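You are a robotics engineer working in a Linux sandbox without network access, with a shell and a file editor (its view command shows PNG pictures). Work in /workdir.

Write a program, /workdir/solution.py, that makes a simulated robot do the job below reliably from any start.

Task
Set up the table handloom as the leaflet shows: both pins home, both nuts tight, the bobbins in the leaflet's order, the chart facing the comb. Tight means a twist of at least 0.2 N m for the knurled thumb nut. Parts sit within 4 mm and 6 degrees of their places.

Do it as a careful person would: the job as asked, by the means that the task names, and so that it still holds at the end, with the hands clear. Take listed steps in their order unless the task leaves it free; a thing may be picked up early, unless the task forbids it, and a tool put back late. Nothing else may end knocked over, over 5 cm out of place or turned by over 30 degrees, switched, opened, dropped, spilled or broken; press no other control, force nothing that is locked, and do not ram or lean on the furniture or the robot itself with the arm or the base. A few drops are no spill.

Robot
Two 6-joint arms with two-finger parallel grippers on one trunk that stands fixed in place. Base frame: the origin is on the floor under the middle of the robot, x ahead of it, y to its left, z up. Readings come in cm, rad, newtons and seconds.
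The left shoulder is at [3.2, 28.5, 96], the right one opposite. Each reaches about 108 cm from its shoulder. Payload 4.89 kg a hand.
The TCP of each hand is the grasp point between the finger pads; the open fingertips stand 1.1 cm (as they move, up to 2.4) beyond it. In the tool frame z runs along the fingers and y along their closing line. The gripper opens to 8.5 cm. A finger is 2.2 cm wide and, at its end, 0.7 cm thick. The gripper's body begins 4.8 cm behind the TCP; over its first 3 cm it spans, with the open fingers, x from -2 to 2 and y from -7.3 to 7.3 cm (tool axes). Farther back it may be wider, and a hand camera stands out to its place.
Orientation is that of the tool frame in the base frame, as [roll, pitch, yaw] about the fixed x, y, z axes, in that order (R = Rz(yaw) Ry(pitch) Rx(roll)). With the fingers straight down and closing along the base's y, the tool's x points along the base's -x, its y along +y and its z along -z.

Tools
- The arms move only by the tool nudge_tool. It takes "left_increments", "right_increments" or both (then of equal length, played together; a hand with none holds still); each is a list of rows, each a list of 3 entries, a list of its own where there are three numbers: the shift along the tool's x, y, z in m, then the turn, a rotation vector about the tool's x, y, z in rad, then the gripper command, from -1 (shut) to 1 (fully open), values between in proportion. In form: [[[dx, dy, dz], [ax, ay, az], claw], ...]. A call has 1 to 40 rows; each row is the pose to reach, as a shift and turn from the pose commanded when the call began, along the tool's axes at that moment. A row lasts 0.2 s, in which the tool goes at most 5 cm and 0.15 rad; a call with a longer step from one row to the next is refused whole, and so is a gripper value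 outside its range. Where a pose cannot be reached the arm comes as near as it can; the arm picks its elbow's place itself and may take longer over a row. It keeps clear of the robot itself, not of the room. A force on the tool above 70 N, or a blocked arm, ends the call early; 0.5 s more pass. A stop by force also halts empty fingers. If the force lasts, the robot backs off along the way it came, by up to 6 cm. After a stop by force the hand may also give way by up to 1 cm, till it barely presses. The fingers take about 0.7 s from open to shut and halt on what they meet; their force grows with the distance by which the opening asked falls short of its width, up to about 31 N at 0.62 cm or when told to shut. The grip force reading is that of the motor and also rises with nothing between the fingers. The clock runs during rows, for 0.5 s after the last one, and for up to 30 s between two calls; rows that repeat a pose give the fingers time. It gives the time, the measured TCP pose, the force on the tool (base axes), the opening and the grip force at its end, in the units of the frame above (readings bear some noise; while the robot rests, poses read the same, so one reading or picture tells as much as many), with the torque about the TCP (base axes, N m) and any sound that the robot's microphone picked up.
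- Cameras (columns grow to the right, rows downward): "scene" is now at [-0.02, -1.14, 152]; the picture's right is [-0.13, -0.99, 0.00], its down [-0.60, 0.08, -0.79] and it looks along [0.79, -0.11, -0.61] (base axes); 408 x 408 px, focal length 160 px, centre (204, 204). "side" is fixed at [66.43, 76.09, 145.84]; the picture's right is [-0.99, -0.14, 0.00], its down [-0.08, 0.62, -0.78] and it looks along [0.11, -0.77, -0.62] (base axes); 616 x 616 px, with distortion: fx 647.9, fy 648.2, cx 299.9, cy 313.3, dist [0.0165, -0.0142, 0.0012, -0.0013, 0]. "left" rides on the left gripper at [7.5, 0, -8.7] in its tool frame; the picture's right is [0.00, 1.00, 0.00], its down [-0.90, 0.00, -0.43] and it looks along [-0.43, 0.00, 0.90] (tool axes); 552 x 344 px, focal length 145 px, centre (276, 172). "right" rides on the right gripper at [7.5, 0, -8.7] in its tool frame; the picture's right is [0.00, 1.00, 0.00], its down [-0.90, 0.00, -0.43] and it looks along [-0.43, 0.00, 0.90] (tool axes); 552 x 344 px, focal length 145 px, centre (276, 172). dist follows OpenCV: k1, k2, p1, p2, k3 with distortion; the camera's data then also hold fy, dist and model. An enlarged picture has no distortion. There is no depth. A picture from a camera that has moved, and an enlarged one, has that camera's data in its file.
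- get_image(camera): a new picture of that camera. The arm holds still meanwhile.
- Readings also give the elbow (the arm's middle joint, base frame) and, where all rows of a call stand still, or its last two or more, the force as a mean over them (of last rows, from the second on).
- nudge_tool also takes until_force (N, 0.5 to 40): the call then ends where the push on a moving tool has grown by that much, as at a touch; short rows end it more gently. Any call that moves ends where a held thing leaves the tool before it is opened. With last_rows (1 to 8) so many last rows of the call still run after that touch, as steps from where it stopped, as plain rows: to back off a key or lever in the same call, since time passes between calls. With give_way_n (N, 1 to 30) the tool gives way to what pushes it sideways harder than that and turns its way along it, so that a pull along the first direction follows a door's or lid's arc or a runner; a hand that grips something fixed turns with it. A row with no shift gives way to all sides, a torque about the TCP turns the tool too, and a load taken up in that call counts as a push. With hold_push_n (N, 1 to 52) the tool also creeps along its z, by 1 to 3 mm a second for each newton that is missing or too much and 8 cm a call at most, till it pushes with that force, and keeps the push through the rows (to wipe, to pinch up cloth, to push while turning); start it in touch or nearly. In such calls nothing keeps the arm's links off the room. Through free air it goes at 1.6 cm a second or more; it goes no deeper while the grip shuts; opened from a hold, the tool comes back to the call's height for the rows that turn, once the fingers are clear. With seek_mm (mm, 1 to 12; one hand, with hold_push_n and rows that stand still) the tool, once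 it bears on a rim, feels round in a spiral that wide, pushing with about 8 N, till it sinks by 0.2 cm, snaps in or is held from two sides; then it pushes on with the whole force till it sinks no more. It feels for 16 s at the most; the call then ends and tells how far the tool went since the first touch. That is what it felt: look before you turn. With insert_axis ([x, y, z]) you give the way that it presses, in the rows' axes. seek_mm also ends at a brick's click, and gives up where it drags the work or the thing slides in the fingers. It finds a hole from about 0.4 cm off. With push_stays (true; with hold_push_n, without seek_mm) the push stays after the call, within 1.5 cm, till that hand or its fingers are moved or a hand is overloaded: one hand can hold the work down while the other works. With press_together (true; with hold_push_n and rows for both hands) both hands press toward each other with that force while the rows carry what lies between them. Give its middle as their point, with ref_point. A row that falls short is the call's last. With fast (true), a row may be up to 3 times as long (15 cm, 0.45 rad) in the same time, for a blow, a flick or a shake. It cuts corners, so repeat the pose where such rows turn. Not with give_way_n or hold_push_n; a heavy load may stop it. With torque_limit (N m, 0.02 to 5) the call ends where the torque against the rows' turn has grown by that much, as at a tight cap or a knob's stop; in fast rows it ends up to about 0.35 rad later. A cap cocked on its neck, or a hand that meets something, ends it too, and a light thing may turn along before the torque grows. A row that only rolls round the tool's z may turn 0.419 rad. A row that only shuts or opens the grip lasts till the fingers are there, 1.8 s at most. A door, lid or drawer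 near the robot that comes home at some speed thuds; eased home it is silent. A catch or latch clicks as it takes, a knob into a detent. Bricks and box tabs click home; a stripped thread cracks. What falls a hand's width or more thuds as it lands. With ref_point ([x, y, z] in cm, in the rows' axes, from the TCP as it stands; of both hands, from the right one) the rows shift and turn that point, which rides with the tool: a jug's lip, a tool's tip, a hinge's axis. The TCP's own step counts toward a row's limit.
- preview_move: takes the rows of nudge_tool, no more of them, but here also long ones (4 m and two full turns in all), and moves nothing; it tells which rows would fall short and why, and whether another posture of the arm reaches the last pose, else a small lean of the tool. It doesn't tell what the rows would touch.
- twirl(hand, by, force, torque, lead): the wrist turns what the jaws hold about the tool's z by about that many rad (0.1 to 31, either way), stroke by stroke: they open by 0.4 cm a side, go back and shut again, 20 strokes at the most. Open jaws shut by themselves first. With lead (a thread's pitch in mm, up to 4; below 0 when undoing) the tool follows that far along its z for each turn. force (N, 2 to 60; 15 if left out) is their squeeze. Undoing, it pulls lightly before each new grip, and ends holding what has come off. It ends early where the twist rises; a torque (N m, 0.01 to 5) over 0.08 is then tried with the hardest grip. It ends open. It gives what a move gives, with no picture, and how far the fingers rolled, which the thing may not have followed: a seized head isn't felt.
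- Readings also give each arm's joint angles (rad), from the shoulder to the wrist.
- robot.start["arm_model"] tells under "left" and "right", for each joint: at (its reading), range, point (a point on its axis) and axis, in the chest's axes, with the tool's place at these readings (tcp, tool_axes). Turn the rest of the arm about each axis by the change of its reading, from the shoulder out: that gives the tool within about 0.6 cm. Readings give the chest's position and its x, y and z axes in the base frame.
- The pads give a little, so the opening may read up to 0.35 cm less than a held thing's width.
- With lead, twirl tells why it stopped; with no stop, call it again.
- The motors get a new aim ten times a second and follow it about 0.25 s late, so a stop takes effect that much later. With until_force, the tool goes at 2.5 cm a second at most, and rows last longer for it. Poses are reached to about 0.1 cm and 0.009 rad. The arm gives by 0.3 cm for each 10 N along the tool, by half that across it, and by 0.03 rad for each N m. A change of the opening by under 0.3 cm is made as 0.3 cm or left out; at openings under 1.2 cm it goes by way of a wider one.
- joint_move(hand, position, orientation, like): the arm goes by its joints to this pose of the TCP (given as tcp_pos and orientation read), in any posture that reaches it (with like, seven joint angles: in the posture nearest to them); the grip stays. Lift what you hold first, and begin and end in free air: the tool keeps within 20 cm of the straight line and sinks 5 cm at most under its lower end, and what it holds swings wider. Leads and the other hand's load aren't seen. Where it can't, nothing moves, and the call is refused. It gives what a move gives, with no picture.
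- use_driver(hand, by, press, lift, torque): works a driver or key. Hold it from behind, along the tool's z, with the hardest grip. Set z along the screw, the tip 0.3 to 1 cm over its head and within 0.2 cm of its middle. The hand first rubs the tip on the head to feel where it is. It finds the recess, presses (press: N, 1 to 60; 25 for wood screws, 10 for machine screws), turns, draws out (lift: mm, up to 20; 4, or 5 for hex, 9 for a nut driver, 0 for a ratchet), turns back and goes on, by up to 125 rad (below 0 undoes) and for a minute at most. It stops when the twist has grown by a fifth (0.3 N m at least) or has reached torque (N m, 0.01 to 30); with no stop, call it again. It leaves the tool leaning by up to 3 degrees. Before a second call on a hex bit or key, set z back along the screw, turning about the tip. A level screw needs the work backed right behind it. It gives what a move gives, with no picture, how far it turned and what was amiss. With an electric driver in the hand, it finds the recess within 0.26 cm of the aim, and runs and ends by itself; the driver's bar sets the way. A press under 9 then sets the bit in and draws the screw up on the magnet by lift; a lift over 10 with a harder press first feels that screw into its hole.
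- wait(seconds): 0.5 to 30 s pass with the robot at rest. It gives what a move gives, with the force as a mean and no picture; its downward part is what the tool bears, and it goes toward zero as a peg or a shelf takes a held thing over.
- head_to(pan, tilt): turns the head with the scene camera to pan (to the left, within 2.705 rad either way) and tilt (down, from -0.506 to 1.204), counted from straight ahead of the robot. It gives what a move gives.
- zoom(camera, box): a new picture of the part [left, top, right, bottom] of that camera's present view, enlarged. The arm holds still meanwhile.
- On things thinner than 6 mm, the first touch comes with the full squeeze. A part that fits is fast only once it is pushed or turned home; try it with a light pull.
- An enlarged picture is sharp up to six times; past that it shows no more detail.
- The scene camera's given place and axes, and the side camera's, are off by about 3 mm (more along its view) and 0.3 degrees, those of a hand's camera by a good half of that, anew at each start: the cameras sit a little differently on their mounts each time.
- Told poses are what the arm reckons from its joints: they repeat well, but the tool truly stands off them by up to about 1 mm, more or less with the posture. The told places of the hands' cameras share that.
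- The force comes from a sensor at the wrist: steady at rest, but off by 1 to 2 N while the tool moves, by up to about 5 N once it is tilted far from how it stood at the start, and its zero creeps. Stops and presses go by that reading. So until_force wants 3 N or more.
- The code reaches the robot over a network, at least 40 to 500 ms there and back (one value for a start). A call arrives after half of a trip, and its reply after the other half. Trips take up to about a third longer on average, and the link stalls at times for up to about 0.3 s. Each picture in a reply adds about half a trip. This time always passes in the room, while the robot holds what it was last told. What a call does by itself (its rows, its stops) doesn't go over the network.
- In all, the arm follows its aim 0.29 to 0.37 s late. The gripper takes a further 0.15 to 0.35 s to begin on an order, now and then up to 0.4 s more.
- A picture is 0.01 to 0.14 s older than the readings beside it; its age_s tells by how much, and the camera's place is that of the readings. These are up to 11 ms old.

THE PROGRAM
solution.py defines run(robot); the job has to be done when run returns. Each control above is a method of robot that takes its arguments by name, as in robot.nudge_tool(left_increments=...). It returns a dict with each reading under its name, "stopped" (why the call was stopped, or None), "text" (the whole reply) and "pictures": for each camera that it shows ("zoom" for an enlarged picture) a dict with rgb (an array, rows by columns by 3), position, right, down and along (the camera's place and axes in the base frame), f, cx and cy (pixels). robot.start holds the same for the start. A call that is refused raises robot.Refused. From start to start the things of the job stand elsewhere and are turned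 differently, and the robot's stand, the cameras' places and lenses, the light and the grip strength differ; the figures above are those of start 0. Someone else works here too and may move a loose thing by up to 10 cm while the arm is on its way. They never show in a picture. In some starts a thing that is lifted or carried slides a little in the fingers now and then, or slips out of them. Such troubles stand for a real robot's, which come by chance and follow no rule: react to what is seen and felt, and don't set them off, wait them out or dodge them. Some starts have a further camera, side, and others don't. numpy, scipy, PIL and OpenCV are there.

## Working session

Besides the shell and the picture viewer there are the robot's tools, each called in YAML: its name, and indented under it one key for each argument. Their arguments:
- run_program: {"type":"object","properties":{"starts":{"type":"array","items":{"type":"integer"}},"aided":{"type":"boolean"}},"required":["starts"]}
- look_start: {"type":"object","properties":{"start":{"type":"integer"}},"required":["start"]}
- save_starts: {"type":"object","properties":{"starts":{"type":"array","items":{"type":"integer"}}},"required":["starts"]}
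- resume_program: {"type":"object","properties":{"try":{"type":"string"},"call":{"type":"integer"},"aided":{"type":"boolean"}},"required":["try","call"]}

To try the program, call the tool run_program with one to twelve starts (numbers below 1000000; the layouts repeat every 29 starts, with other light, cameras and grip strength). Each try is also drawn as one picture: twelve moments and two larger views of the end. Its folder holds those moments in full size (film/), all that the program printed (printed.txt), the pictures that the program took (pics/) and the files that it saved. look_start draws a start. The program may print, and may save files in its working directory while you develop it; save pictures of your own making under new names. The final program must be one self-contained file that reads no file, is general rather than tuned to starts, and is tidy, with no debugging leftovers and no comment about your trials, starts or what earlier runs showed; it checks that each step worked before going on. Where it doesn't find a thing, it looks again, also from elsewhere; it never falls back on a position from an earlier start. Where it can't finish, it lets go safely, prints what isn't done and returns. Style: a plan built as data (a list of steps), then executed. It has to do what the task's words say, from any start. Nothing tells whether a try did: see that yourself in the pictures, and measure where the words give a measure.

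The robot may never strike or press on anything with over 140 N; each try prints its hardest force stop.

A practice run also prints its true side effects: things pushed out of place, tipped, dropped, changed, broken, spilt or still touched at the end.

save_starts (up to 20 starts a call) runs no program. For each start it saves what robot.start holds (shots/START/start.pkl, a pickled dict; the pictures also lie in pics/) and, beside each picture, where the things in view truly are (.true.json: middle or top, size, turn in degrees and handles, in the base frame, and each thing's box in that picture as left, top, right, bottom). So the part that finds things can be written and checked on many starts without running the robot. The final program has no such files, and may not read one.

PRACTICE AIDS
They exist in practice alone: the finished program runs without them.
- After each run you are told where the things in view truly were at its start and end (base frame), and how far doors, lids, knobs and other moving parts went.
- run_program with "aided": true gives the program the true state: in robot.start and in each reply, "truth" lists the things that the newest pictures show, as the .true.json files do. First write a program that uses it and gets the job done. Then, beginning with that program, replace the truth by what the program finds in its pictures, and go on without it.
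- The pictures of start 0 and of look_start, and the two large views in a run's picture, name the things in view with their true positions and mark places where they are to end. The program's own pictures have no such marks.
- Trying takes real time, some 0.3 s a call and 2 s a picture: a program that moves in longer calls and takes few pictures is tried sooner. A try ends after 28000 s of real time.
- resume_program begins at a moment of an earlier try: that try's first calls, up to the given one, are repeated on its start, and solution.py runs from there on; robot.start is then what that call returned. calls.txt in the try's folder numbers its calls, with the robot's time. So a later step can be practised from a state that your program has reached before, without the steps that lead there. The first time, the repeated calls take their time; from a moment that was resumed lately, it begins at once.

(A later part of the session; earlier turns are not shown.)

```bash
cd /workdir && cat src/a_geometry.py src/b_parts.py
```

```text
import functools
import heapq
import itertools
import math
from collections import Counter, namedtuple

import cv2
import numpy as np
from scipy.optimize import linear_sum_assignment
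from scipy.spatial import ConvexHull
from scipy.spatial.transform import Rotation

X, Y, Z = np.eye(3)


class Trouble(Exception):
    """Something did not go as planned; the step may be tried again."""


# ---------------------------------------------------------------- rigid motions (cm, degrees)

def rigid(place=(0, 0, 0), axes=np.eye(3)):
    pose = np.eye(4)
    pose[:3, :3], pose[:3, 3] = axes, place
    return pose


def shift(x=0.0, y=0.0, z=0.0):
    return rigid((x, y, z))


def turn(axis, degrees):
    return rigid(axes=Rotation.from_rotvec(unit(axis) * math.radians(degrees)).as_matrix())


def unit(vector):
    return vector / np.maximum(np.linalg.norm(vector, axis=-1, keepdims=True), 1e-12)


def inverse(pose):
    return rigid(-pose[:3, :3].T @ pose[:3, 3], pose[:3, :3].T)


def carry(pose, points):
    return np.asarray(points, float) @ pose[:3, :3].T + pose[:3, 3]


def from_twist(twist):
    return rigid(twist[:3], Rotation.from_rotvec(twist[3:]).as_matrix())


def to_twist(pose):
    return np.r_[pose[:3, 3], Rotation.from_matrix(pose[:3, :3]).as_rotvec()]


def blend(first, second, share):
    return first @ from_twist(share * to_twist(inverse(first) @ second))


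def swing(start, end):
    """The least turn that takes one direction to another."""
    return turn(np.cross(start, end) + 1e-9 * crosswise(unit(start))[0], angle_between(start, end))


def gap_between(first, second):
    """Distance (cm) and angle (degrees) between two poses."""
    twist = to_twist(inverse(first) @ second)
    return np.linalg.norm(twist[:3]), math.degrees(np.linalg.norm(twist[3:]))


def angle_between(first, second):
    return math.degrees(math.acos(np.clip(unit(first) @ unit(second), -1, 1)))


def heading(vector):
    return math.degrees(math.atan2(vector[1], vector[0]))


def crosswise(axis):
    """Two unit vectors square to the axis and to each other."""
    first = unit(np.cross(axis, np.where(np.abs(axis[..., :1]) < 0.8, X, Y)))
    return first, np.cross(axis, first)


# ---------------------------------------------------------------- shapes

class Shape:
    """A rigid thing made of convex pieces, with the edges that a camera can see on it."""

    def __init__(self, spacing=0.3):
        self.spacing = spacing
        self.pieces, self.skin = [], []
        self.creases, self.lines, self.rings = [], [], []

    def along(self, start, end):
        count = max(1, round(np.linalg.norm(end - start) / self.spacing))
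        return start + np.outer((np.arange(count) + 0.5) / count, end - start)

    def solid(self, corners, edged=True):
        hull = ConvexHull(corners)
        self.pieces.append(np.unique(hull.equations.round(5), axis=0))
        self.skin += [hull.points, hull.points.mean(0)]
        for face, others in enumerate(hull.neighbors):
            for other in others[others > face]:
                flatness = hull.equations[face, :3] @ hull.equations[other, :3]
                start, end = hull.points[np.intersect1d(hull.simplices[face], hull.simplices[other])]
                if flatness < 0.999:
                    self.skin.append(self.along(start, end)[1::2])
                if edged and flatness < 0.94:
                    self.creases += [np.r_[point, unit(end - start)] for point in self.along(start, end)]
        return self

    def box(self, xs, ys, zs, edged=True):
        return self.solid(list(itertools.product(xs, ys, zs)), edged)

    def slab(self, xs, outline, edged=True):
        """An outline in y and z, drawn out along x."""
        return self.solid([(x, y, z) for x in xs for y, z in outline], edged)

    def line(self, start, end):
        start, end = np.array([start, end], float)
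        self.lines += [np.r_[point, unit(end - start)] for point in self.along(start, end)]

    def loop(self, corners):
        for start, end in itertools.pairwise(corners + corners[:1]):
            self.line(start, end)
        return self

    def circle(self, middle, axis, radius, store=None):
        first, second = crosswise(axis)
        count = max(10, round(2 * math.pi * radius / self.spacing))
        for angle in np.arange(count) * 2 * math.pi / count:
            out = first * math.cos(angle) + second * math.sin(angle)
            (self.lines if store is None else store).append(np.r_[middle + radius * out, np.cross(axis, out)])
        return self

    def round(self, origin, axis, profile, rims=()):
        """A turned piece; the profile lists (place along the axis, radius), rims picks its sharp rows."""
        first, second = crosswise(axis)
        spokes = [first * math.cos(a) + second * math.sin(a) for a in np.arange(12) * math.pi / 6]
        self.solid([origin + at * axis + radius * spoke for at, radius in profile for spoke in spokes], False)
        for start, end in itertools.pairwise(np.array(profile, float)):
            if end[0] - start[0] > 0.25:
                slope = (end[1] - start[1]) / (end[0] - start[0])
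                self.rings += [np.r_[origin + at * axis, axis, radius, slope] for at, radius in self.along(start, end)]
        for row in rims:
            self.circle(origin + profile[row][0] * axis, axis, profile[row][1], self.creases)
        return self

    def finish(self):
        faces = max(len(piece) for piece in self.pieces)
        self.planes = np.array([np.pad(piece, ((0, faces - len(piece)), (0, 0)), 'edge') for piece in self.pieces])
        self.skin = np.vstack(self.skin)
        self.low, self.high = self.skin.min(0), self.skin.max(0)
        self.middle = (self.low + self.high) / 2
        self.reach = np.linalg.norm(self.skin - self.middle, axis=1).max()
        scatter = np.random.default_rng(0).uniform(self.low, self.high, (2000, 3))
        self.core = scatter[self.clearance(scatter) < -0.12][:150]
        creases = np.reshape(self.creases, (-1, 6))
        first, second = crosswise(creases[:, 3:])
        buried = sum(self.clearance(creases[:, :3] + 0.06 * (first * math.cos(a) + second * math.sin(a))) < 0
                     for a in (np.arange(16) + 0.5) * math.pi / 8)
        self.edges = np.vstack([creases[(buried < 8) | ((buried > 8) & (buried < 15))], np.reshape(self.lines, (-1, 6))])
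        self.rings = np.reshape(self.rings, (-1, 8))
        return self

    def clearance(self, points):
        """About how far each point lies outside the shape; below zero inside it."""
        return (self.planes[..., :3] @ points.T + self.planes[..., 3:]).max(1).min(0)

    def room(self, other, pose, enough):
        """The room, up to enough, between the shape and another that stands at this pose in its frame."""
        middle = carry(pose, other.middle)
        if np.linalg.norm(middle - np.clip(middle, self.low, self.high)) > other.reach + enough:
            return enough
        for body, points in ((self, carry(pose, other.skin)), (other, carry(inverse(pose), self.skin))):
            near = points[((points > body.low - enough) & (points < body.high + enough)).all(1)]
            enough = min(enough, body.clearance(near).min(initial=enough))
        return enough

    def hides(self, points, eye):
        """Which points the shape covers for an eye, all in the shape's own frame."""
        rays = eye - points
        nearest = np.clip(((self.middle - points) * rays).sum(1) / (rays ** 2).sum(1), 0, 1)
        near = np.linalg.norm(points + nearest[:, None] * rays - self.middle, axis=1) < self.reach
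        height = self.planes[..., :3] @ points[near].T + self.planes[..., 3:] + 0.015
        rate = self.planes[..., :3] @ rays[near].T + 1e-9
        crossing = -height / rate
        enter, leave = np.where(rate < 0, crossing, 0).max(1), np.where(rate > 0, crossing, 1).min(1)
        near[near] = (np.maximum(enter, 0) < np.minimum(leave, 1)).any(0)
        return near

    def outline(self, eye):
        """Points and directions of the edges and the round silhouettes seen from the eye."""
        middle, axis, radius, slope = np.split(self.rings, [3, 6, 7], axis=1)
        height = ((eye - middle) * axis).sum(1, keepdims=True)
        across = eye - middle - height * axis
        cosine = (radius + slope * height) / np.linalg.norm(across, axis=1, keepdims=True)
        sine = np.sqrt(np.clip(1 - cosine ** 2, 0, 1))
        found = [self.edges]
        for side in (-1, 1):
            out = cosine * unit(across) + side * sine * np.cross(axis, unit(across))
            found.append(np.hstack([middle + radius * out, unit(axis + slope * out)])[sine[:, 0] > 0.3])
        found = np.vstack(found)
        found = found[~self.hides(found[:, :3], eye)]
        return found[:, :3], found[:, 3:]


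# ---------------------------------------------------------------- the kit
# Loom frame: origin under the middle of the base, x to the weaver's right, y to the back, z up.

POST_X, PLATE_TOP, SOCKET_TOP, SOCKET_FACE, SLOT_TOP, PIN_Z = 10.5, 1.8, 5.2, 2.58, 3.0, 3.38
COMB_Y, CHART_Y = -5.69, 5.69
POST_LENGTH, STUD_LENGTH, HOOK_Y, HOOK_SEATS = 20.0, 2.2, 2.08, (6.2, 11.6, 16.6)
PIN_HEAD, PIN_SHANK = 2.4, 5.6
RAIL_THICKNESS, PEG_LENGTH, PEG_XS = 1.2, 2.4, (-7.5, -4.5, -1.5, 1.5, 4.5, 7.5)
NUT_RADIUS, NUT_HEIGHT, BOBBIN_RADIUS, BOBBIN_HEIGHT = 1.33, 1.8, 1.2, 3.6
SQUARE = ((-1, -1), (1, -1), (1, 1), (-1, 1))


def add_pocket(shape, x, y, inner, wall, foot, top):
    """Four walls round an opening whose mouth is chamfered."""
    outer = np.add(inner, wall)
    for side in (-1, 1):
        cuts = [[(side * near, foot), (side * far, foot), (side * far, top), (side * (near + 0.22), top),
                 (side * near, top - 0.25)] for near, far in zip(inner, outer)]
        shape.solid([(x + a, y + b, z) for a, z in cuts[0] for b in (-outer[1], outer[1])], False)
        shape.solid([(x + a, y + b, z) for b, z in cuts[1] for a in (-inner[0], inner[0])], False)
    for half, z in ((outer, top), (outer, foot), (inner, top - 0.25)):
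        shape.loop([(x + a * half[0], y + b * half[1], z) for a, b in SQUARE])
    for a, b in SQUARE:
        shape.line((x + a * outer[0], y + b * outer[1], foot), (x + a * outer[0], y + b * outer[1], top))


def base_shape():
    shape = Shape(0.4).box((-13.43, 13.43), (-7.14, 7.14), (0.05, PLATE_TOP - 0.05))
    for x in (-POST_X, POST_X):
        add_pocket(shape, x, 0, (0.82, 1.52), 1.0, PLATE_TOP - 0.05, SOCKET_TOP)
        for y in (-2.53, 2.53):
            shape.loop([(x + a * 0.46, y, PIN_Z + b * 0.46) for a, b in SQUARE])
    add_pocket(shape, 0, COMB_Y, (1.87, 0.37), 0.5, PLATE_TOP - 0.05, SLOT_TOP)
    add_pocket(shape, 0, CHART_Y, (4.1, 0.26), 0.5, PLATE_TOP - 0.05, SLOT_TOP)
    return shape.finish()


def upright_shape():
    shape = Shape(0.4).box((-0.79, 0.79), (-1.49, 1.49), (0, POST_LENGTH))
    bracket = ((1.49, -1.4), (3.3, -0.6), (3.3, 0), (1.49, 0))
    lip = ((2.66, 0), (3.3, 0), (3.3, 1.3), (3.0, 1.3), (2.66, 0.9))
    for side, z in [(-1, seat) for seat in HOOK_SEATS] + [(1, HOOK_SEATS[1])]:
        for outline in (bracket, lip):
            shape.slab((-0.79, 0.79), [(side * y, z + up) for y, up in outline])
    return shape.round(POST_LENGTH * Z, Z, [(0, 0.29), (STUD_LENGTH - 0.1, 0.29), (STUD_LENGTH, 0.2)], [2]).finish()


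def pin_shape():
    """The pin points along y; its origin is in the middle of the head's shoulder."""
    shape = Shape(0.2).box((-0.77, 0.77), (-PIN_HEAD, 0), (-0.77, 0.77))
    sections = ((0, 0.41), (PIN_SHANK - 0.2, 0.41), (PIN_SHANK, 0.22))
    return shape.solid([(a * half, y, b * half) for y, half in sections for a, b in SQUARE]).finish()


def comb_shape():
    shape = Shape(0.2).box((-1.8, 1.8), (-0.3, 0.3), (0, 3.2))
    return shape.round(0 * Z, Z, [(3.2, 0.6), (4.1, 0.8), (7.75, 0.8), (8.35, 0.5)], [3]).finish()


def chart_shape():
    """The printed face looks along -y."""
    shape = Shape(0.3).box((-3.98, 3.98), (-0.2, 0.2), (0, 10))
    for wide, high in ((3.5, 3.93), (2.47, 2.92)):
        shape.loop([(a * wide, -0.2, 5.63 + b * high) for a, b in SQUARE])
    return shape.loop([(0.93 * (a + b), -0.2, 5.63 + 0.93 * (a - b)) for a, b in SQUARE]).finish()


def spindle(shape):
    return shape.round(0 * X, X, [(-11.9, 0.42), (-11.8, 0.5), (11.8, 0.5), (11.9, 0.42)], [0, 3])


def beam_shape():
    profile = [(-9.55, 0.9), (-9.32, 1.125), (9.32, 1.125), (9.55, 0.9)]
    return spindle(Shape(0.3)).round(0 * X, X, profile, [0, 3]).finish()


def rod_shape():
    shape = spindle(Shape(0.3))
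    for start in (-9.55, 9.0):
        shape.round(0 * X, X, [(start, 0.9), (start + 0.55, 0.9)], [0, 1])
    return shape.finish()


def rail_shape():
    shape = Shape(0.3).box((-POST_X, POST_X), (-1.27, 1.27), (0, RAIL_THICKNESS))
    for x in (-POST_X, POST_X):
        shape.round(x * X, Z, [(0, 1.55), (RAIL_THICKNESS, 1.55)], [0, 1])
        shape.circle(x * X + RAIL_THICKNESS * Z, Z, 0.36)
    for x in PEG_XS:
        shape.round(x * X + RAIL_THICKNESS * Z, Z, [(0, 0.3), (PEG_LENGTH - 0.35, 0.3), (PEG_LENGTH, 0.15)], [2])
    return shape.finish()


def nut_shape():
    return Shape(0.15).round(0 * Z, Z, [(0, NUT_RADIUS), (NUT_HEIGHT, NUT_RADIUS)], [0, 1]).finish()


def bobbin_shape():
    shape = Shape(0.2).round(0 * Z, Z, [(0, BOBBIN_RADIUS), (BOBBIN_HEIGHT, BOBBIN_RADIUS)], [0, 1])
    return shape.circle(BOBBIN_HEIGHT * Z, Z, 0.48).circle(0 * Z, Z, 0.48).finish()


TRAY_FLOOR, TRAY_RIM, RACK_TOP = 0.6, 1.4, 1.6


def tray(xs, ys):
    shape = Shape(0.6).box(xs, ys, (0, TRAY_FLOOR), False)
    for side, inward in ((0, 0.5), (1, -0.5)):
        shape.box((xs[side], xs[side] + inward), ys, (0, TRAY_RIM), False)
        shape.box(xs, (ys[side], ys[side] + inward), (0, TRAY_RIM), False)
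        for z in (0.1, TRAY_RIM):
            shape.line((xs[side], ys[0] + 2, z), (xs[side], ys[1] - 2, z))
            shape.line((xs[0] + 2, ys[side], z), (xs[1] - 2, ys[side], z))
    return shape


POCKETS = (('upright', 4.5, 16.23), ('upright', -8.5, 16.23), ('comb', 7.5, 7.73), ('chart', -6.03, 7.73))


def holder_tray_shape():
    """The tray of the small parts, with pockets for those that stand on end."""
    shape = tray((-13.4, 13.45), (-10.3, 20.55))
    sizes = {'upright': ((0.85, 1.55), 0.95, 2), 'comb': ((1.87, 0.37), 0.5, 1.2), 'chart': ((4.1, 0.26), 0.5, 1.2)}
    for name, x, y in POCKETS:
        inner, wall, height = sizes[name]
        add_pocket(shape, x, y, inner, wall, TRAY_FLOOR, TRAY_FLOOR + height)
    return shape.finish()


def rack_tray_shape():
    """The tray of the long parts, which lie along y between the lugs of two bars."""
    shape = tray((-15, 11.95), (-15.35, 15.35))
    for y in (-6, 6):
        shape.box((-13.5, 10.5), (y - 0.5, y + 0.5), (TRAY_FLOOR, RACK_TOP))
        shape.box((-6.6, 9.5), (y - 0.45, y + 0.45), (RACK_TOP + 0.1, RACK_TOP + 0.6), False)
    return shape.finish()


def on_sheet(x, y):
    """A point of the leaflet's leaning sheet, from the middle of its lower edge."""
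    return (x, 0.5 * y, 0.7 + 0.866 * y)


def on_plan(x, y):
    """Where a point of the loom is drawn in the leaflet's view from above."""
    return on_sheet(15.15 + x / 3, 4.5 + y / 3)


def leaflet_shape():
    shape = Shape(1.2).slab((-21, 21), [on_sheet(0, 0)[1:], on_sheet(0, 29.7)[1:], (18, 0), (0, 0)], False)
    shape.loop([on_sheet(21 * a, 14.85 * (1 + b)) for a, b in SQUARE])
    shape.spacing = 0.3
    return shape.loop([on_plan(13.43 * a, 7.2 * b) for a, b in SQUARE]).finish()


# ---------------------------------------------------------------- kinds of things: how they lie and can be held
# Twins are the turns that leave a thing as it was; tugs are grips that will do to slide it, but not to lift it.
# Tints are those of its stuff, from full light to shade.

WIDEST = 8.5
Grip = namedtuple('Grip', 'pose width cost press', defaults=[0.0])
Kind = namedtuple('Kind', 'name shape twins keys grips rests tints tugs', defaults=[(), ()])
PALE_WOOD = ((0.04, 0.07), (0.08, 0.12), (0.13, 0.18))
DARK_WOOD = ((0.16, 0.13), (0.22, 0.2))
BRASS = ((0.15, 0.35), (0.18, 0.44))


def fingertip(gap):
    """How far the fingertips stand beyond the TCP."""
    return math.sqrt(5.715 ** 2 - (gap / 2 - 0.49) ** 2) - 3.3


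def grips_at(point, closing, width, cost=0.0, depths=(1.0, 0.5), leans=range(0, 360, 15)):
    """Tool poses that shut on a point of a part, from all round the closing line and to several depths."""
    found = []
    for across, lean, (rank, depth) in itertools.product((closing, -closing), leans, enumerate(depths)):
        ahead = carry(turn(closing, lean), X if closing[2] else -Z)
        axes = np.column_stack([np.cross(across, ahead), across, ahead])
        found.append(Grip(rigid(point, axes) @ shift(z=depth - fingertip(width)), width, cost + 0.3 * rank))
    return found


def spins(axis, step):
    return [turn(axis, angle) for angle in range(0, 360, step)]


def spindle_kind(name, shape, tints, width, depths, tugs=()):
    twins = [end @ spin for end in spins(Z, 180) for spin in spins(X, 15)]
    grips = [grip for x in (0, 3.2, 6.5) for grip in grips_at(x * X, Y, width, x / 8, depths, (0, -20, 20, -40, 40))]
    return Kind(name, shape, twins, [-11.9 * X, 11.9 * X], grips, [np.eye(4)], tints,
                [*grips_at(10.9 * X, Y, 1.0, 0, (0.6, 0.3, 0.15), (0,)), *tugs])


def rail_grips(x):
    """Across the head rail's width; for a rail that has rolled over, across its corners or by an edge."""
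    middle, cost, tilts = np.array([x, 0, RAIL_THICKNESS / 2]), x / 6, (0, -20, 20)
    grips = grips_at(middle, Y, 2.54, cost, (1.2, 0.8, 0.4), tilts + (-40, 40, 160, 180, 200))
    for roll in (-25, 25):
        grips += [grip._replace(pose=shift(*middle) @ turn(X, roll) @ grip.pose)
                  for grip in grips_at(0 * X, Y, 2.7, cost + 2, (0.7, 0.4), np.add(tilts, 180))]
    for roll in (-90, 90):
        grips += [grip._replace(pose=shift(*middle) @ turn(X, roll) @ grip.pose)
                  for grip in grips_at(0.95 * Z, Y, RAIL_THICKNESS, cost + 1, (0.5,), tilts)]
    return grips


SHALLOW = (0.1, -0.25)
UPRIGHT = Kind('upright', upright_shape(), [np.eye(4)], [0 * Z, POST_LENGTH * Z, 3 * Y],
               grips_at(17.4 * Z, X, 1.6) + grips_at(18.4 * Z, X, 1.6, 0.6) + grips_at(14 * Z, X, 1.6, 1)
               + grips_at(19.2 * Z, Y, 3, 1.5) + grips_at(14.05 * Z, Y, 3, 1.5) + grips_at(8.85 * Z, Y, 3, 2)
               + grips_at(14.05 * Z, Y, 3, 3, SHALLOW),
               [np.eye(4), turn(Y, 90), turn(Y, -90)], PALE_WOOD)
PIN = Kind('pin', pin_shape(), spins(Y, 90), [-PIN_HEAD * Y, PIN_SHANK * Y],
           grips_at(-1.45 * Y, X, 1.6, depths=(0.6, 0.3, 0), leans=np.arange(-60, 61, 7.5))
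           + [grip for y in (1.5, 3, 4.5) for grip in grips_at(y * Y, X, 0.82, 3 + y / 5, (0.4, 0.15), (0,))]
           + grips_at(1.6 * Y, Y, PIN_HEAD + PIN_SHANK, 5, (0.4, 0.15), (0, -15, 15)), [np.eye(4)], PALE_WOOD)
COMB = Kind('comb', comb_shape(), spins(Z, 180), [-1.8 * X, 1.8 * X, 8 * Z],
            grips_at(5.8 * Z, X, 1.6) + grips_at(5.8 * Z, Y, 1.6, 0.2) + grips_at(6.8 * Z, X, 1.6, 0.6)
            + grips_at(6 * Z, X, 1.6, 2, SHALLOW),
            [np.eye(4), turn(X, 90)], DARK_WOOD)
CHART = Kind('chart', chart_shape(), [np.eye(4)], [-4 * X, 4 * X, 10 * Z],
             [grip for x in (0, -2.6, 2.6) for grip in grips_at((x, 0, 8.4), Y, 0.4, abs(x) / 8, (2, 1.2, 0.5))]
             + grips_at(8.6 * Z, X, 7.96, 5, (1.0,)) + grips_at(4.5 * Z, X, 7.96, 6, (0.5, 0.09), (-90, 90)),
             [np.eye(4), turn(X, 90), turn(X, -90)])
BEAM = spindle_kind('beam', beam_shape(), PALE_WOOD, 2.2, (1.3, 0.8, 0.5))
ROD = spindle_kind('rod', rod_shape(), DARK_WOOD, 1.0, (1.1, 0.75, 0.5, 0.3),
                   [grip._replace(press=0.25) for grip in grips_at((9.275, 0, 0.9), X, 0.55, 1, (0.28,), (0,))])
RAIL = Kind('head rail', rail_shape(), spins(Z, 180), [-POST_X * X, POST_X * X, 3 * Z],
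            [grip for x in (0, 3, 6) for grip in rail_grips(x)], [turn(X, roll) for roll in (0, 90, 120, 150, 180)],
            DARK_WOOD, grips_at((1.5, 0, 2.6), Y, 0.6, leans=(0, -20, 20)))
NUT = Kind('nut', nut_shape(), spins(Z, 15), [0 * Z, NUT_HEIGHT * Z],
           grips_at(0.9 * Z, Y, 2.6, depths=(0.5, 0.2, -0.1)), [turn(X, roll) for roll in (0, 90, 180)], BRASS)
BOBBIN = Kind('bobbin', bobbin_shape(), spins(Z, 15), [0 * Z, BOBBIN_HEIGHT * Z],
              grips_at(2.2 * Z, Y, 2.4, depths=(1.4, 0.9, 0.5, 0.2)), [np.eye(4), turn(X, 90)])
BASE, HOLDER, RACK, LEAFLET = (
    Kind(name, shape, [np.eye(4)], [shape.low, shape.high], [], [np.eye(4)], (), tugs) for name, shape, tugs in (
        ('base', base_shape(), grips_at((0, COMB_Y, 2.5), X, 4.74, depths=(0.3, -0.1), leans=range(-60, 61, 20))),
        ('tray', holder_tray_shape(), []), ('rack', rack_tray_shape(), []), ('leaflet', leaflet_shape(), [])))


def misplacement(kind, pose, goal):
    """How far a thing's ends lie from where they belong, whichever way round it lies."""
    keys = np.column_stack([kind.keys, np.ones(len(kind.keys))]).T
    return np.linalg.norm((pose @ np.array(kind.twins) - goal) @ keys, axis=1).max(1).min()
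```

```bash
cd /workdir && cat src/c_vision.py src/d_arm.py
```

```text
# ---------------------------------------------------------------- pictures and model fitting
# A spread is the doubt in a pose: three shifts (cm) and three turns (degrees), in the axes of its anchor.

ON_TABLE = (0.6, 0.6, 0.08, 0.3, 0.3, 3)
ON_GROUND = (0.6, 0.6, 0.02, 0.3, 0.3, 3)
ON_LOOM = (0.06, 0.06, 0.04, 0.5, 0.5, 0.7)
IN_HAND = (0.15, 0.05, 0.15, 0.4, 0.8, 0.5)
ROLLED = (0.15, 0.05, 0.15, 1.5, 0.8, 5)
SLID = (0.4, 0.05, 0.4, 0.5, 4, 0.5)
STANDING = (0.3, 0.3, 0.1, 0.12, 0.12, 0.5)
FLAT = (0.6, 0.6, 0.003, 0.01, 0.01, 3)
ASTRAY = (0.6, 0.6, 0.6, 4, 4, 4)
LEVEL = (0.6, 0.6, 0.6, 0.3, 0.3, 4)
HAND_CAMERA = (0.2, 0.2, 0.2, 0.2, 0.2, 0.2)
CALIBRATED = (0.001, 0.001, 0.001, 0.15, 0.15, 0.1)
HEAD_CAMERA = (0.4, 0.4, 0.6, 0.35, 0.35, 0.35)
FAINT, DIRECTIONS = 0.3, 10


def astray(kind):
    """The spread for a thing that may lie anyhow; a small one shows its tilt too poorly, and is taken as level."""
    return LEVEL if kind.shape.reach < 3 else ASTRAY


class Body:
    """A pose that fitting may move; it rides on its anchor, if it has one."""

    def __init__(self, pose, spread=ASTRAY, shape=None, name='', kind=None):
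        self.shape, self.name, self.kind = shape, name, kind
        self.support, self.shown, self.colour, self.elusive = 0.0, 0.0, None, False
        self.way_in, self.origin, self.goal = (3 * Z,), None, None
        self.put(pose, spread)

    @property
    def frame(self):
        return self.anchor.pose if self.anchor else np.eye(4)

    @property
    def pose(self):
        return self.frame @ self.local

    @property
    def middle(self):
        return carry(self.pose, self.shape.middle)

    def put(self, pose, spread, anchor=None, pivot=None):
        self.anchor, self.spread = anchor, np.r_[spread[:3], np.radians(spread[3:])]
        self.pivot = pivot if pivot is not None else self.shape.middle if self.shape else np.zeros(3)
        self.local = self.prior = inverse(self.frame) @ pose

    def chain(self):
        return [self] + (self.anchor.chain() if self.anchor else [])

    def drift(self):
        return np.r_[carry(self.local, self.pivot) - carry(self.prior, self.pivot),
                     to_twist(self.local @ inverse(self.prior))[3:]]

    def follow(self):
        """Lets the expected pose of a loose thing follow it along the table, at the same height and tilt."""
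        x, y, _, _, _, yaw = self.drift()
        pivot = carry(self.prior, self.pivot)
        self.prior = shift(*pivot + (x, y, 0)) @ turn(Z, math.degrees(yaw)) @ shift(*-pivot) @ self.prior

    def nudge(self, twist):
        pivot = carry(self.local, self.pivot)
        self.local = shift(*pivot) @ from_twist(twist) @ shift(*-pivot) @ self.local


def told_pose(picture):
    axes = np.column_stack([picture['right'], picture['down'], picture['along']])
    return rigid(picture['position'], Rotation.from_matrix(axes).as_matrix())


def joined(tiles, axis):
    """Pictures set edge to edge, each as bright as the one before."""
    whole = np.float32(tiles[0])
    for tile in map(np.float32, tiles[1:]):
        gain = np.median((whole.take(-1, axis) + 10) / (tile.take(0, axis) + 10))
        whole = np.concatenate([whole, gain * tile], axis)
    return whole


class Camera:
    """A camera on the head or on a hand; its mount is how it truly sits against its told place."""

    def __init__(self, robot, name, spread, carrier=None):
        picture = robot.start['pictures'][name]
        self.robot, self.name, self.focal = robot, name, picture['f']
        self.size = np.array(np.shape(picture['rgb'])[1::-1])
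        self.place, self.mount = Body(np.eye(4)), Body(np.eye(4), spread)
        self.place.put(told_pose(picture), spread, carrier)

    def picture(self, points, zoom=1):
        """The part of the view that holds these points, in as many tiles as it takes to enlarge it by zoom."""
        local = carry(inverse(self.place.pose), points)
        pixels = np.clip(self.focal * local[:, :2] / np.maximum(local[:, 2:], 1) + self.size / 2, 0, self.size)
        span = np.ptp(pixels, axis=0)
        tile = self.size * np.clip((span / self.size).max(), 1 / 6, 1 / zoom)
        columns, rows = counts = np.ceil(span / tile - 0.05).astype(int).clip(1)
        corner = np.clip(pixels.min(0) + (span - counts * tile) / 2, 0, self.size - counts * tile)
        corners = [corner + tile * (column, row) for row in range(rows) for column in range(columns)]
        tiles = [self.robot.zoom(camera=self.name, box=np.r_[at, at + tile].tolist())['pictures']['zoom'] for at in corners]
        strips = [joined([each['rgb'] for each in tiles[row * columns:][:columns]], 1) for row in range(rows)]
        return dict(tiles[0], rgb=joined(strips, 0))


class View:
    """A picture, its camera's mount, and the robot's own limbs as they stood in it."""

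    def __init__(self, picture, mount, limbs):
        self.told, self.mount, self.limbs = told_pose(picture), mount, limbs
        self.focal, self.centre = picture['f'], np.array([picture['cx'], picture['cy']]) - 0.5
        self.tone = cv2.GaussianBlur(np.sqrt(picture['rgb'] + 6), (0, 0), 0.8)
        self.size = np.array(self.tone.shape[1::-1])

    @property
    def pose(self):
        return self.told @ self.mount.pose

    def project(self, points):
        pose = self.pose
        local = (points - pose[:3, 3]) @ pose[:3, :3]
        return self.focal * local[..., :2] / np.maximum(local[..., 2:], 0.5) + self.centre

    def inside(self, pixels, border=3):
        return ((pixels > border) & (pixels < self.size - 1 - border)).all(-1)

    def sample(self, pixels):
        grid = pixels.reshape(len(pixels), -1, 2).astype(np.float32)
        values = cv2.remap(self.tone, grid, None, cv2.INTER_LINEAR, borderMode=cv2.BORDER_REPLICATE)
        return values.reshape(pixels.shape[:-1] + (-1,))

    def uncovered(self, points, others):
        free = self.inside(self.project(points))
        for shape, pose in self.limbs + [(other.shape, other.pose) for other in others]:
            back = inverse(pose)
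            free[free] = ~shape.hides(carry(back, points[free]), carry(back, self.pose[:3, 3]))
        return free

    def outline(self, shape, pose):
        """The shape's edge points (own frame) that face the camera, and their normals in the picture."""
        eye = self.pose[:3, 3]
        points, directions = shape.outline(carry(inverse(pose), eye))
        step = self.project(carry(pose, points + 0.01 * directions)) - self.project(carry(pose, points))
        keep = np.linalg.norm(step, axis=1) * np.linalg.norm(carry(pose, points) - eye, axis=1) > 0.002 * self.focal
        return points[keep], unit(step[keep])[:, ::-1] * (1, -1)

    def edges_near(self, pixels, normals, span):
        """Offsets along each normal (pixels) and strengths of the four clearest edges within the span."""
        steps = np.arange(-math.ceil(span) - 2, math.ceil(span) + 3)
        line = pixels[:, None] + steps[None, :, None] * normals[:, None]
        beside = normals[:, None, ::-1] * (1, -1)
        profile = sum(self.sample(line + offset * beside) for offset in (-1.5, 0, 1.5)) / 3
        slope = np.linalg.norm(profile[:, 2:] - profile[:, :-2], axis=2) / 2
        before, middle, after = slope[:, :-2], slope[:, 1:-1], slope[:, 2:]
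        peaks = np.where((middle >= before) & (middle > after), middle, 0)
        offsets = steps[2:-2] + 0.5 * (before - after) / np.minimum(before - 2 * middle + after, -1e-6)
        best = np.argsort(-peaks, axis=1)[:, :4]
        return np.take_along_axis(offsets, best, 1), np.take_along_axis(peaks, best, 1)


def rarity(normals):
    """Weights that let a thing's few short edges count beside its many long ones."""
    return 1 / (((normals @ normals.T) ** 8).sum(1) + 8)


class Sighting:
    """The edges of one thing in one view, matched to edges of the picture."""

    def __init__(self, view, thing, others):
        self.view, self.thing = view, thing
        points, normals = view.outline(thing.shape, thing.pose)
        keep = view.uncovered(carry(thing.pose, points), [other for other in others if other is not thing])
        self.points, self.normals = points[keep], normals[keep]
        self.scale = view.focal / np.linalg.norm(carry(thing.pose, self.points) - view.pose[:3, 3], axis=1)

    def match(self, slack):
        self.pixels = self.view.project(carry(self.thing.pose, self.points))
        self.width = np.maximum(slack * self.scale, 1.0)
        self.offsets, strength = self.view.edges_near(self.pixels, self.normals, min(2.5 * self.width.max(), 60))
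        self.trust = strength ** 2 / (strength ** 2 + FAINT ** 2)

    def misses(self):
        """For each edge point: how far the picture's edge lies off (pixels) and how well it fits."""
        moved = ((self.view.project(carry(self.thing.pose, self.points)) - self.pixels) * self.normals).sum(1)
        miss = self.offsets - moved[:, None]
        weight = self.trust * np.exp(-0.5 * (miss / self.width[:, None]) ** 2)
        share = weight ** 2 / (np.sum(weight ** 2, axis=1, keepdims=True) + 1e-12)
        return (share * miss).sum(1), weight.max(1)

    def slopes(self, free):
        """How the edge points move along their normals for a twist of each free body."""
        camera, points = self.view.pose, carry(self.thing.pose, self.points)
        local = carry(inverse(camera), points)
        lateral = (self.normals * local[:, :2]).sum(1) / local[:, 2]
        pull = self.view.focal / local[:, 2:] * np.column_stack([self.normals, -lateral]) @ camera[:3, :3].T
        movers = [(body, 1, body.frame, carry(body.pose, body.pivot)) for body in self.thing.chain()]
        slopes = np.zeros((len(points), len(free), 6))
        for body, sign, frame, pivot in movers + [(self.view.mount, -1, self.view.told, carry(camera, self.view.mount.pivot))]:
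            if body in free:
                slopes[:, free.index(body)] = sign * np.hstack([pull @ frame[:3, :3],
                                                                np.cross(points - pivot, pull) @ frame[:3, :3]])
        return slopes.reshape(len(points), -1)


def adjust(free, seen, views, others, slacks=(0.3, 0.15, 0.08, 0.04)):
    """Moves the free bodies till the edges of the seen things lie on those of the pictures.

    Of each seen thing, shown then tells how much is in view, and support what share of that the pictures bear out."""
    for body in free:
        if body.shape and not body.anchor:
            body.follow()
    stiffness = np.concatenate([body.spread for body in free]) ** -2
    for stage, slack in enumerate(slacks):
        if stage % 2 == 0:
            sightings = [Sighting(view, thing, others) for thing in seen for view in views]
            sightings = [sighting for sighting in sightings if len(sighting.points)]
        for sighting in sightings:
            sighting.match(slack)
        for _ in range(4):
            matrix, vector = np.diag(stiffness), -stiffness * np.concatenate([body.drift() for body in free])
            for sighting in sightings:
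                (miss, weight), slopes = sighting.misses(), sighting.slopes(free)
                weighted = slopes.T * weight / ((0.1 * sighting.scale) ** 2 + 2)
                matrix, vector = matrix + weighted @ slopes, vector + weighted @ miss
            for body, twist in zip(free, np.linalg.solve(matrix, vector).reshape(-1, 6)):
                body.nudge(twist)
    for thing in seen:
        own = [(rarity(each.normals), each.misses()[1]) for each in sightings if each.thing is thing]
        thing.shown = sum(share.sum() for share, _ in own)
        thing.support = sum(share @ weight for share, weight in own) / (thing.shown + 0.2)
    return sightings


def tint_of(tone):
    return -np.diff(np.log(tone), axis=-1)


def stain(tint, tints):
    """From 0 to 1, how much farther a tint lies from the nearest of these than light and camera account for."""
    distances = [np.linalg.norm(tint - np.float32(each), axis=-1) for each in tints] or [0 * tint[..., 0]]
    return np.clip((np.min(distances, axis=0) - 0.05) / 0.12, 0, 1)


class EdgeMap:
    """For each direction, how much more than by chance an edge runs within reach (pixels) of each place of a view.

    A last layer counts against the places that have none of the tints sought."""

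    def __init__(self, view, reach, known, tints):
        self.view, self.pool = view, max(1, round(reach / 1.5))
        unexplained = np.ones(view.tone.shape[:2], np.float32)
        for thing in known:
            cv2.fillConvexPoly(unexplained, cv2.convexHull(np.int32(view.project(carry(thing.pose, thing.shape.skin)))), 0.3)
        gx, gy = (cv2.Sobel(view.tone, cv2.CV_32F, *order, scale=1 / 8) for order in ((1, 0), (0, 1)))
        cosine, sine = (gx * gx - gy * gy).sum(2), 2 * (gx * gy).sum(2)
        power = np.hypot(cosine, sine)
        layers, window = [], np.ones((2 * round(reach) + 1,) * 2, np.uint8)
        for angle in np.arange(DIRECTIONS) * 2 * math.pi / DIRECTIONS:
            hit = np.maximum(2 * (cosine * math.cos(angle) + sine * math.sin(angle)) - power, 0) / (power + FAINT ** 2)
            hit = cv2.dilate(hit, window)[::self.pool, ::self.pool]
            layers.append(np.pad((hit - cv2.blur(hit, (21, 21))) * unexplained[::self.pool, ::self.pool], 1))
        stains = cv2.erode(stain(tint_of(view.tone), tints), window)
        layers.append(-np.pad(stains[::self.pool, ::self.pool], 1, constant_values=0.5 * bool(tints)))
        self.height, self.layers = len(layers[0]), np.vstack(layers)

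    def echo(self, shape, pose, offsets):
        """How well the shape's edges are borne out when it is shifted from the pose by each offset."""
        points, normals = self.view.outline(shape, pose)
        weights = np.cumsum(rarity(normals[::3]).repeat(3)[:len(normals)])
        chosen = np.searchsorted(weights, (np.arange(48) + 0.5) / 48 * weights[-1])
        layer = np.round(np.arctan2(normals[chosen, 1], normals[chosen, 0]) / math.pi * DIRECTIONS) % DIRECTIONS
        points, layer = np.vstack([points[chosen], shape.core[:10]]), np.r_[layer, [DIRECTIONS] * 10]
        back = inverse(self.view.pose)
        x, y, depth = np.float32(carry(back @ pose, points).T[:, :, None]) + np.float32(back[:3, :3] @ offsets.T)[:, None]
        scale, (cx, cy) = self.view.focal / self.pool / np.maximum(depth, 1), np.float32(self.view.centre / self.pool + 1)
        rows = np.clip(scale * y + cy, 0, self.height - 1) + np.float32(self.height * layer[:, None])
        return cv2.remap(self.layers, scale * x + cx, rows, cv2.INTER_NEAREST).mean(0)


def ways_to_lie(kind, rests, yaws, step):
    """The poses that differ by more than step, each with the thing's middle over the origin and its foot at zero."""
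    poses, marks = [], np.full((1, len(kind.keys), 3), 1e3)
    keys = np.array([carry(twin, kind.keys) for twin in kind.twins])
    for rest in rests:
        rest = shift(*-carry(rest, kind.shape.middle)[:2], -carry(rest, kind.shape.skin)[:, 2].min()) @ rest
        for pose in (turn(Z, yaw) @ rest for yaw in yaws):
            if np.linalg.norm(carry(pose, keys)[:, None] - marks, axis=-1).max(-1).min() > step:
                poses.append(pose)
                marks = np.vstack([marks, carry(pose, keys[:1])])
    return poses


def likely_poses(kind, poses, low, high, step, views, known, count):
    """Of these poses, shifted all over the box from low to high, the count that the views bear out best."""
    middle = (low + high) / 2
    maps = [EdgeMap(view, 0.5 + 0.55 * step * view.focal / np.linalg.norm(middle - view.pose[:3, 3]), known, kind.tints)
            for view in views]
    tiles = [np.array_split(np.arange(start, end, step), math.ceil((end - start) / 32)) for start, end in zip(low[:2], high)]
    heights = np.linspace(low[2], high[2], 1 + round((high[2] - low[2]) / 0.7))
    ranked = []
    for xs, ys in itertools.product(*tiles):
        places = np.stack(np.meshgrid(xs, ys, heights), -1).reshape(-1, 3)
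        centre = places.mean(0)
        for pose in poses:
            score = sum(each.echo(kind.shape, shift(*centre) @ pose, places - centre) for each in maps)
            for _ in range(count):
                best = score.argmax()
                ranked.append((score[best], shift(*places[best]) @ pose))
                score[np.abs(places[:, :2] - places[best, :2]).max(1) < 1.5] = -np.inf
    found = []
    for _, pose in sorted(ranked, key=lambda pair: -pair[0]):
        if len(found) < count and all(misplacement(kind, pose, other) > min(2, 0.5 * kind.shape.reach) for other in found):
            found.append(pose)
    return found


# ---------------------------------------------------------------- the arms

DOWN = rigid(axes=np.diag([-1.0, 1.0, -1.0]))
LENS = rigid((7.5, 0, -8.7), np.array([[0, -0.902, -0.431], [1, 0, 0], [0, -0.431, 0.902]]))
UPPER_ARM, FOREARM, WRIST_ASIDE, WRIST_LINK, HAND_LENGTH = 42.5, 39.2, 13.4, 10.0, 24.2
Posture = namedtuple('Posture', 'elbow pitch sway roll forearm wrist')


def strain(posture):
    """A cost that grows as the arm nears its full stretch or the ends of its wrist's range."""
    excess = (0.8 - posture.elbow, 0.55 - posture.elbow, abs(posture.sway) - 0.8, abs(posture.roll) - 2.2)
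    return np.maximum(excess, 0) @ (2, 8, 2, 1)


def tool_axes(yaw=0.0, lean=0.0):
    """Fingers down with the camera toward the robot, then leant to point ahead and turned to the left."""
    return turn(Z, yaw) @ turn(Y, -lean) @ DOWN


@functools.cache
def hand_shape(gap):
    half, tip, crank = gap / 2, fingertip(gap), 0.8 * (1 - gap / WIDEST) - 0.12
    knee = np.array([3.7, -8.4]) + 3.17 * np.array([math.cos(crank), math.sin(crank)])
    pad = [(half, tip), (half + 0.7, tip), (half + 0.7, tip - 3.75), (half, tip - 3.75)]
    backing = [(half + 0.7, tip - 0.4), (half + 1.25, tip - 0.8), (half + 1.3, tip - 3.75), (half + 0.7, tip - 3.75)]
    linkage = [(half + 0.1, tip - 3.75), (half + 1.4, tip - 3.7), (half + 3.2, tip - 4.7), knee + (0.1, 0.3),
               knee - (0.1, 0.6), (3, -9.5), (0.6, -7.8)]
    shape = Shape(0.3).box((-1.9, 1.9), (-3.9, 3.9), (-10, -4.8), False)
    for side, (wide, outline) in itertools.product((-1, 1), ((1.1, pad), (0.75, backing), (1.95, linkage))):
        shape.slab((-wide, wide), [(side * y, z) for y, z in outline], False)
    shape.solid(carry(LENS, list(itertools.product((-1.5, 1.5), (-1.5, 1.5), (-2.8, -0.6)))), False)
    shape.box((3.5, 7), (-1, 1), (-12.5, -9.6), False).box((-5.5, -3), (-2.2, 2.2), (-12.4, -8), False)
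    shape.spacing = 1.0
    return shape.round(0 * Z, Z, [(-20, 3.9), (-8.5, 3.9)]).round(0 * Z, Z, [(-31, 5), (-20, 4.5)]).finish()


def pads_shape():
    """The edges of the wide open finger pads that the hand's own camera sees."""
    shape = Shape(0.1).box((-1.9, 1.9), (-3.9, 3.9), (-10, -4.8), False)
    for inner, outer in ((4.27, 4.87), (-4.27, -4.87)):
        shape.line((-1.1, inner, -1.4), (-1.1, inner, 0.95))
        shape.line((-0.95, inner, 1.1), (0.95, inner, 1.1))
        shape.line((1.1, 1.02 * inner, 1.2), (1.1, 0.98 * outer, 1.2))
        shape.line((1.1, outer, 0.6), (1.1, outer, 1.1))
    return shape.finish()


FOREARM_SHAPE = Shape(2).round(0 * Z, Z, [(-6, 6.5), (FOREARM + 4, 5)]).finish()
WRIST_SHAPE = (Shape(2).round(0 * Z, Z, [(-WRIST_LINK - 6, 5), (0, 5)])
               .round(-WRIST_LINK * Z, Y, [(-WRIST_ASIDE - 5, 5), (0, 5)]).finish())


class Arm:
    """One arm: its readings, its reach, its moves and its camera."""

    def __init__(self, robot, name, side):
        self.robot, self.name, self.side = robot, name, side
        self.root = np.array([6.0, 42.0 * side, 96.0])
        self.hand, self.load, self.claw, self.grasp, self.tare = Body(np.eye(4)), None, 1.0, 0.0, 0.0
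        self.read(robot.start)
        self.camera = Camera(robot, name, HAND_CAMERA, self.hand)

    @property
    def pose(self):
        return self.hand.local

    @property
    def grip(self):
        return Grip(inverse(self.load.local), self.gap, 0.0)

    @property
    def has_dropped(self):
        return self.load is not None and self.gap < min(0.4 * self.grasp, 0.3)

    def read(self, reply):
        axes = Rotation.from_euler('xyz', reply[f'{self.name}_orientation']).as_matrix()
        self.hand.local = rigid(reply[f'{self.name}_tcp_pos'], axes)
        self.gap = float(np.clip(reply[f'{self.name}_finger_gap'], 0, WIDEST))
        self.lift, self.stopped = reply[f'{self.name}_contact_force'][2], reply.get('stopped')
        return reply

    def posture(self, tool):
        """The elbow-up posture that gives a tool pose, or None if it lies too near a limit."""
        centre = tool[:3, 3] - HAND_LENGTH * tool[:3, 2] - self.root
        radius = math.hypot(centre[0], centre[1])
        if radius < 2 * WRIST_ASIDE:
            return None
        bearing = math.atan2(centre[1], centre[0]) + self.side * math.asin(WRIST_ASIDE / radius)
        plane = np.array([[math.cos(bearing), math.sin(bearing), 0], [-math.sin(bearing), math.cos(bearing), 0], Z])
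        (out, _, up), axes = plane @ centre, plane @ tool[:3, :3]
        slant = math.atan2(-axes[2, 2], axes[0, 2]) % (2 * math.pi)
        link = np.array([math.sin(slant), 0, math.cos(slant)])
        out, up = out - WRIST_LINK * link[0], up - WRIST_LINK * link[2]
        elbow = math.acos(np.clip((out ** 2 + up ** 2 - UPPER_ARM ** 2 - FOREARM ** 2) / (2 * UPPER_ARM * FOREARM), -1, 1))
        lift = math.atan2(out, up) - math.atan2(FOREARM * math.sin(elbow), UPPER_ARM + FOREARM * math.cos(elbow))
        pitch = (lift + elbow + math.pi - slant) % (2 * math.pi) - math.pi / 2
        sway, roll = math.asin(np.clip(axes[1, 2], -1, 1)), self.side * math.atan2(-link @ axes[:, 1], -link @ axes[:, 0])
        if not (0.28 < elbow < 2.6 and -0.9 < pitch < 3.6 and abs(sway) < 1.25 and abs(roll) < 2.9):
            return None
        frame = rigid(self.root, plane.T)
        forearm = frame @ shift(UPPER_ARM * math.sin(lift), 0, UPPER_ARM * math.cos(lift)) @ turn(Y, math.degrees(lift + elbow))
        across = -self.side * Y
        wrist = frame @ rigid(plane @ centre, np.column_stack([np.cross(across, link), across, link]))
        return Posture(elbow, pitch, sway, roll, forearm, wrist)

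    def limbs(self, tool=None, gap=None):
        """The shapes and poses of the hand, wrist and forearm."""
        tool = self.pose if tool is None else tool
        posture = self.posture(tool)
        links = [(WRIST_SHAPE, posture.wrist), (FOREARM_SHAPE, posture.forearm)] if posture else []
        return [(hand_shape(round(5 * (self.gap if gap is None else gap)) / 5), tool)] + links

    def move(self, waypoints, pace=4.0, rest=0, **options):
        """Goes through tool poses, easing in and out of each, at most pace cm a row."""
        poses, base = [], self.pose
        for start, end in itertools.pairwise([base] + list(waypoints)):
            distance, angle = gap_between(start, end)
            count = math.ceil(1.5 * max(distance / pace, angle / 7.5, 0.1))
            poses += [blend(start, end, share ** 2 * (3 - 2 * share)) for share in np.arange(1, count + 1) / count]
        poses += poses[-1:] * rest
        while poses:
            twists = [to_twist(inverse(base) @ pose) for pose in poses[:40]]
            twists = list(itertools.takewhile(lambda twist: np.linalg.norm(twist[3:]) < 2.8, twists))
            rows = [[(twist[:3] / 100).tolist(), twist[3:].tolist(), self.claw] for twist in twists]
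            reply = self.read(self.robot.nudge_tool(**{f'{self.name}_increments': rows}, **options))
            base, poses = poses[len(rows) - 1], [] if self.stopped else poses[len(rows):]
        if self.has_dropped:
            raise Trouble(f'the {self.load.name} slipped out of the fingers')
        return reply

    def set_gap(self, gap):
        self.claw = min(2 * gap / WIDEST - 1, 1.0)
        self.move([self.pose], rest=3)

    def seek(self, way):
        """Presses the held part lightly along a way and feels round with it till it sinks into an opening."""
        self.move([self.pose], rest=1, hold_push_n=9, seek_mm=4, insert_axis=(way @ self.pose[:3, :3]).tolist())

    def twirl(self, angle, torque, lead):
        """Screws the thing between the fingers in by one stroke; gives the angle (rad) that they rolled."""
        reply = self.read(self.robot.twirl(hand=self.name, by=angle, torque=torque, lead=lead))
        self.claw = 2 * self.gap / WIDEST - 1
        return reply['fingers rolled']
```

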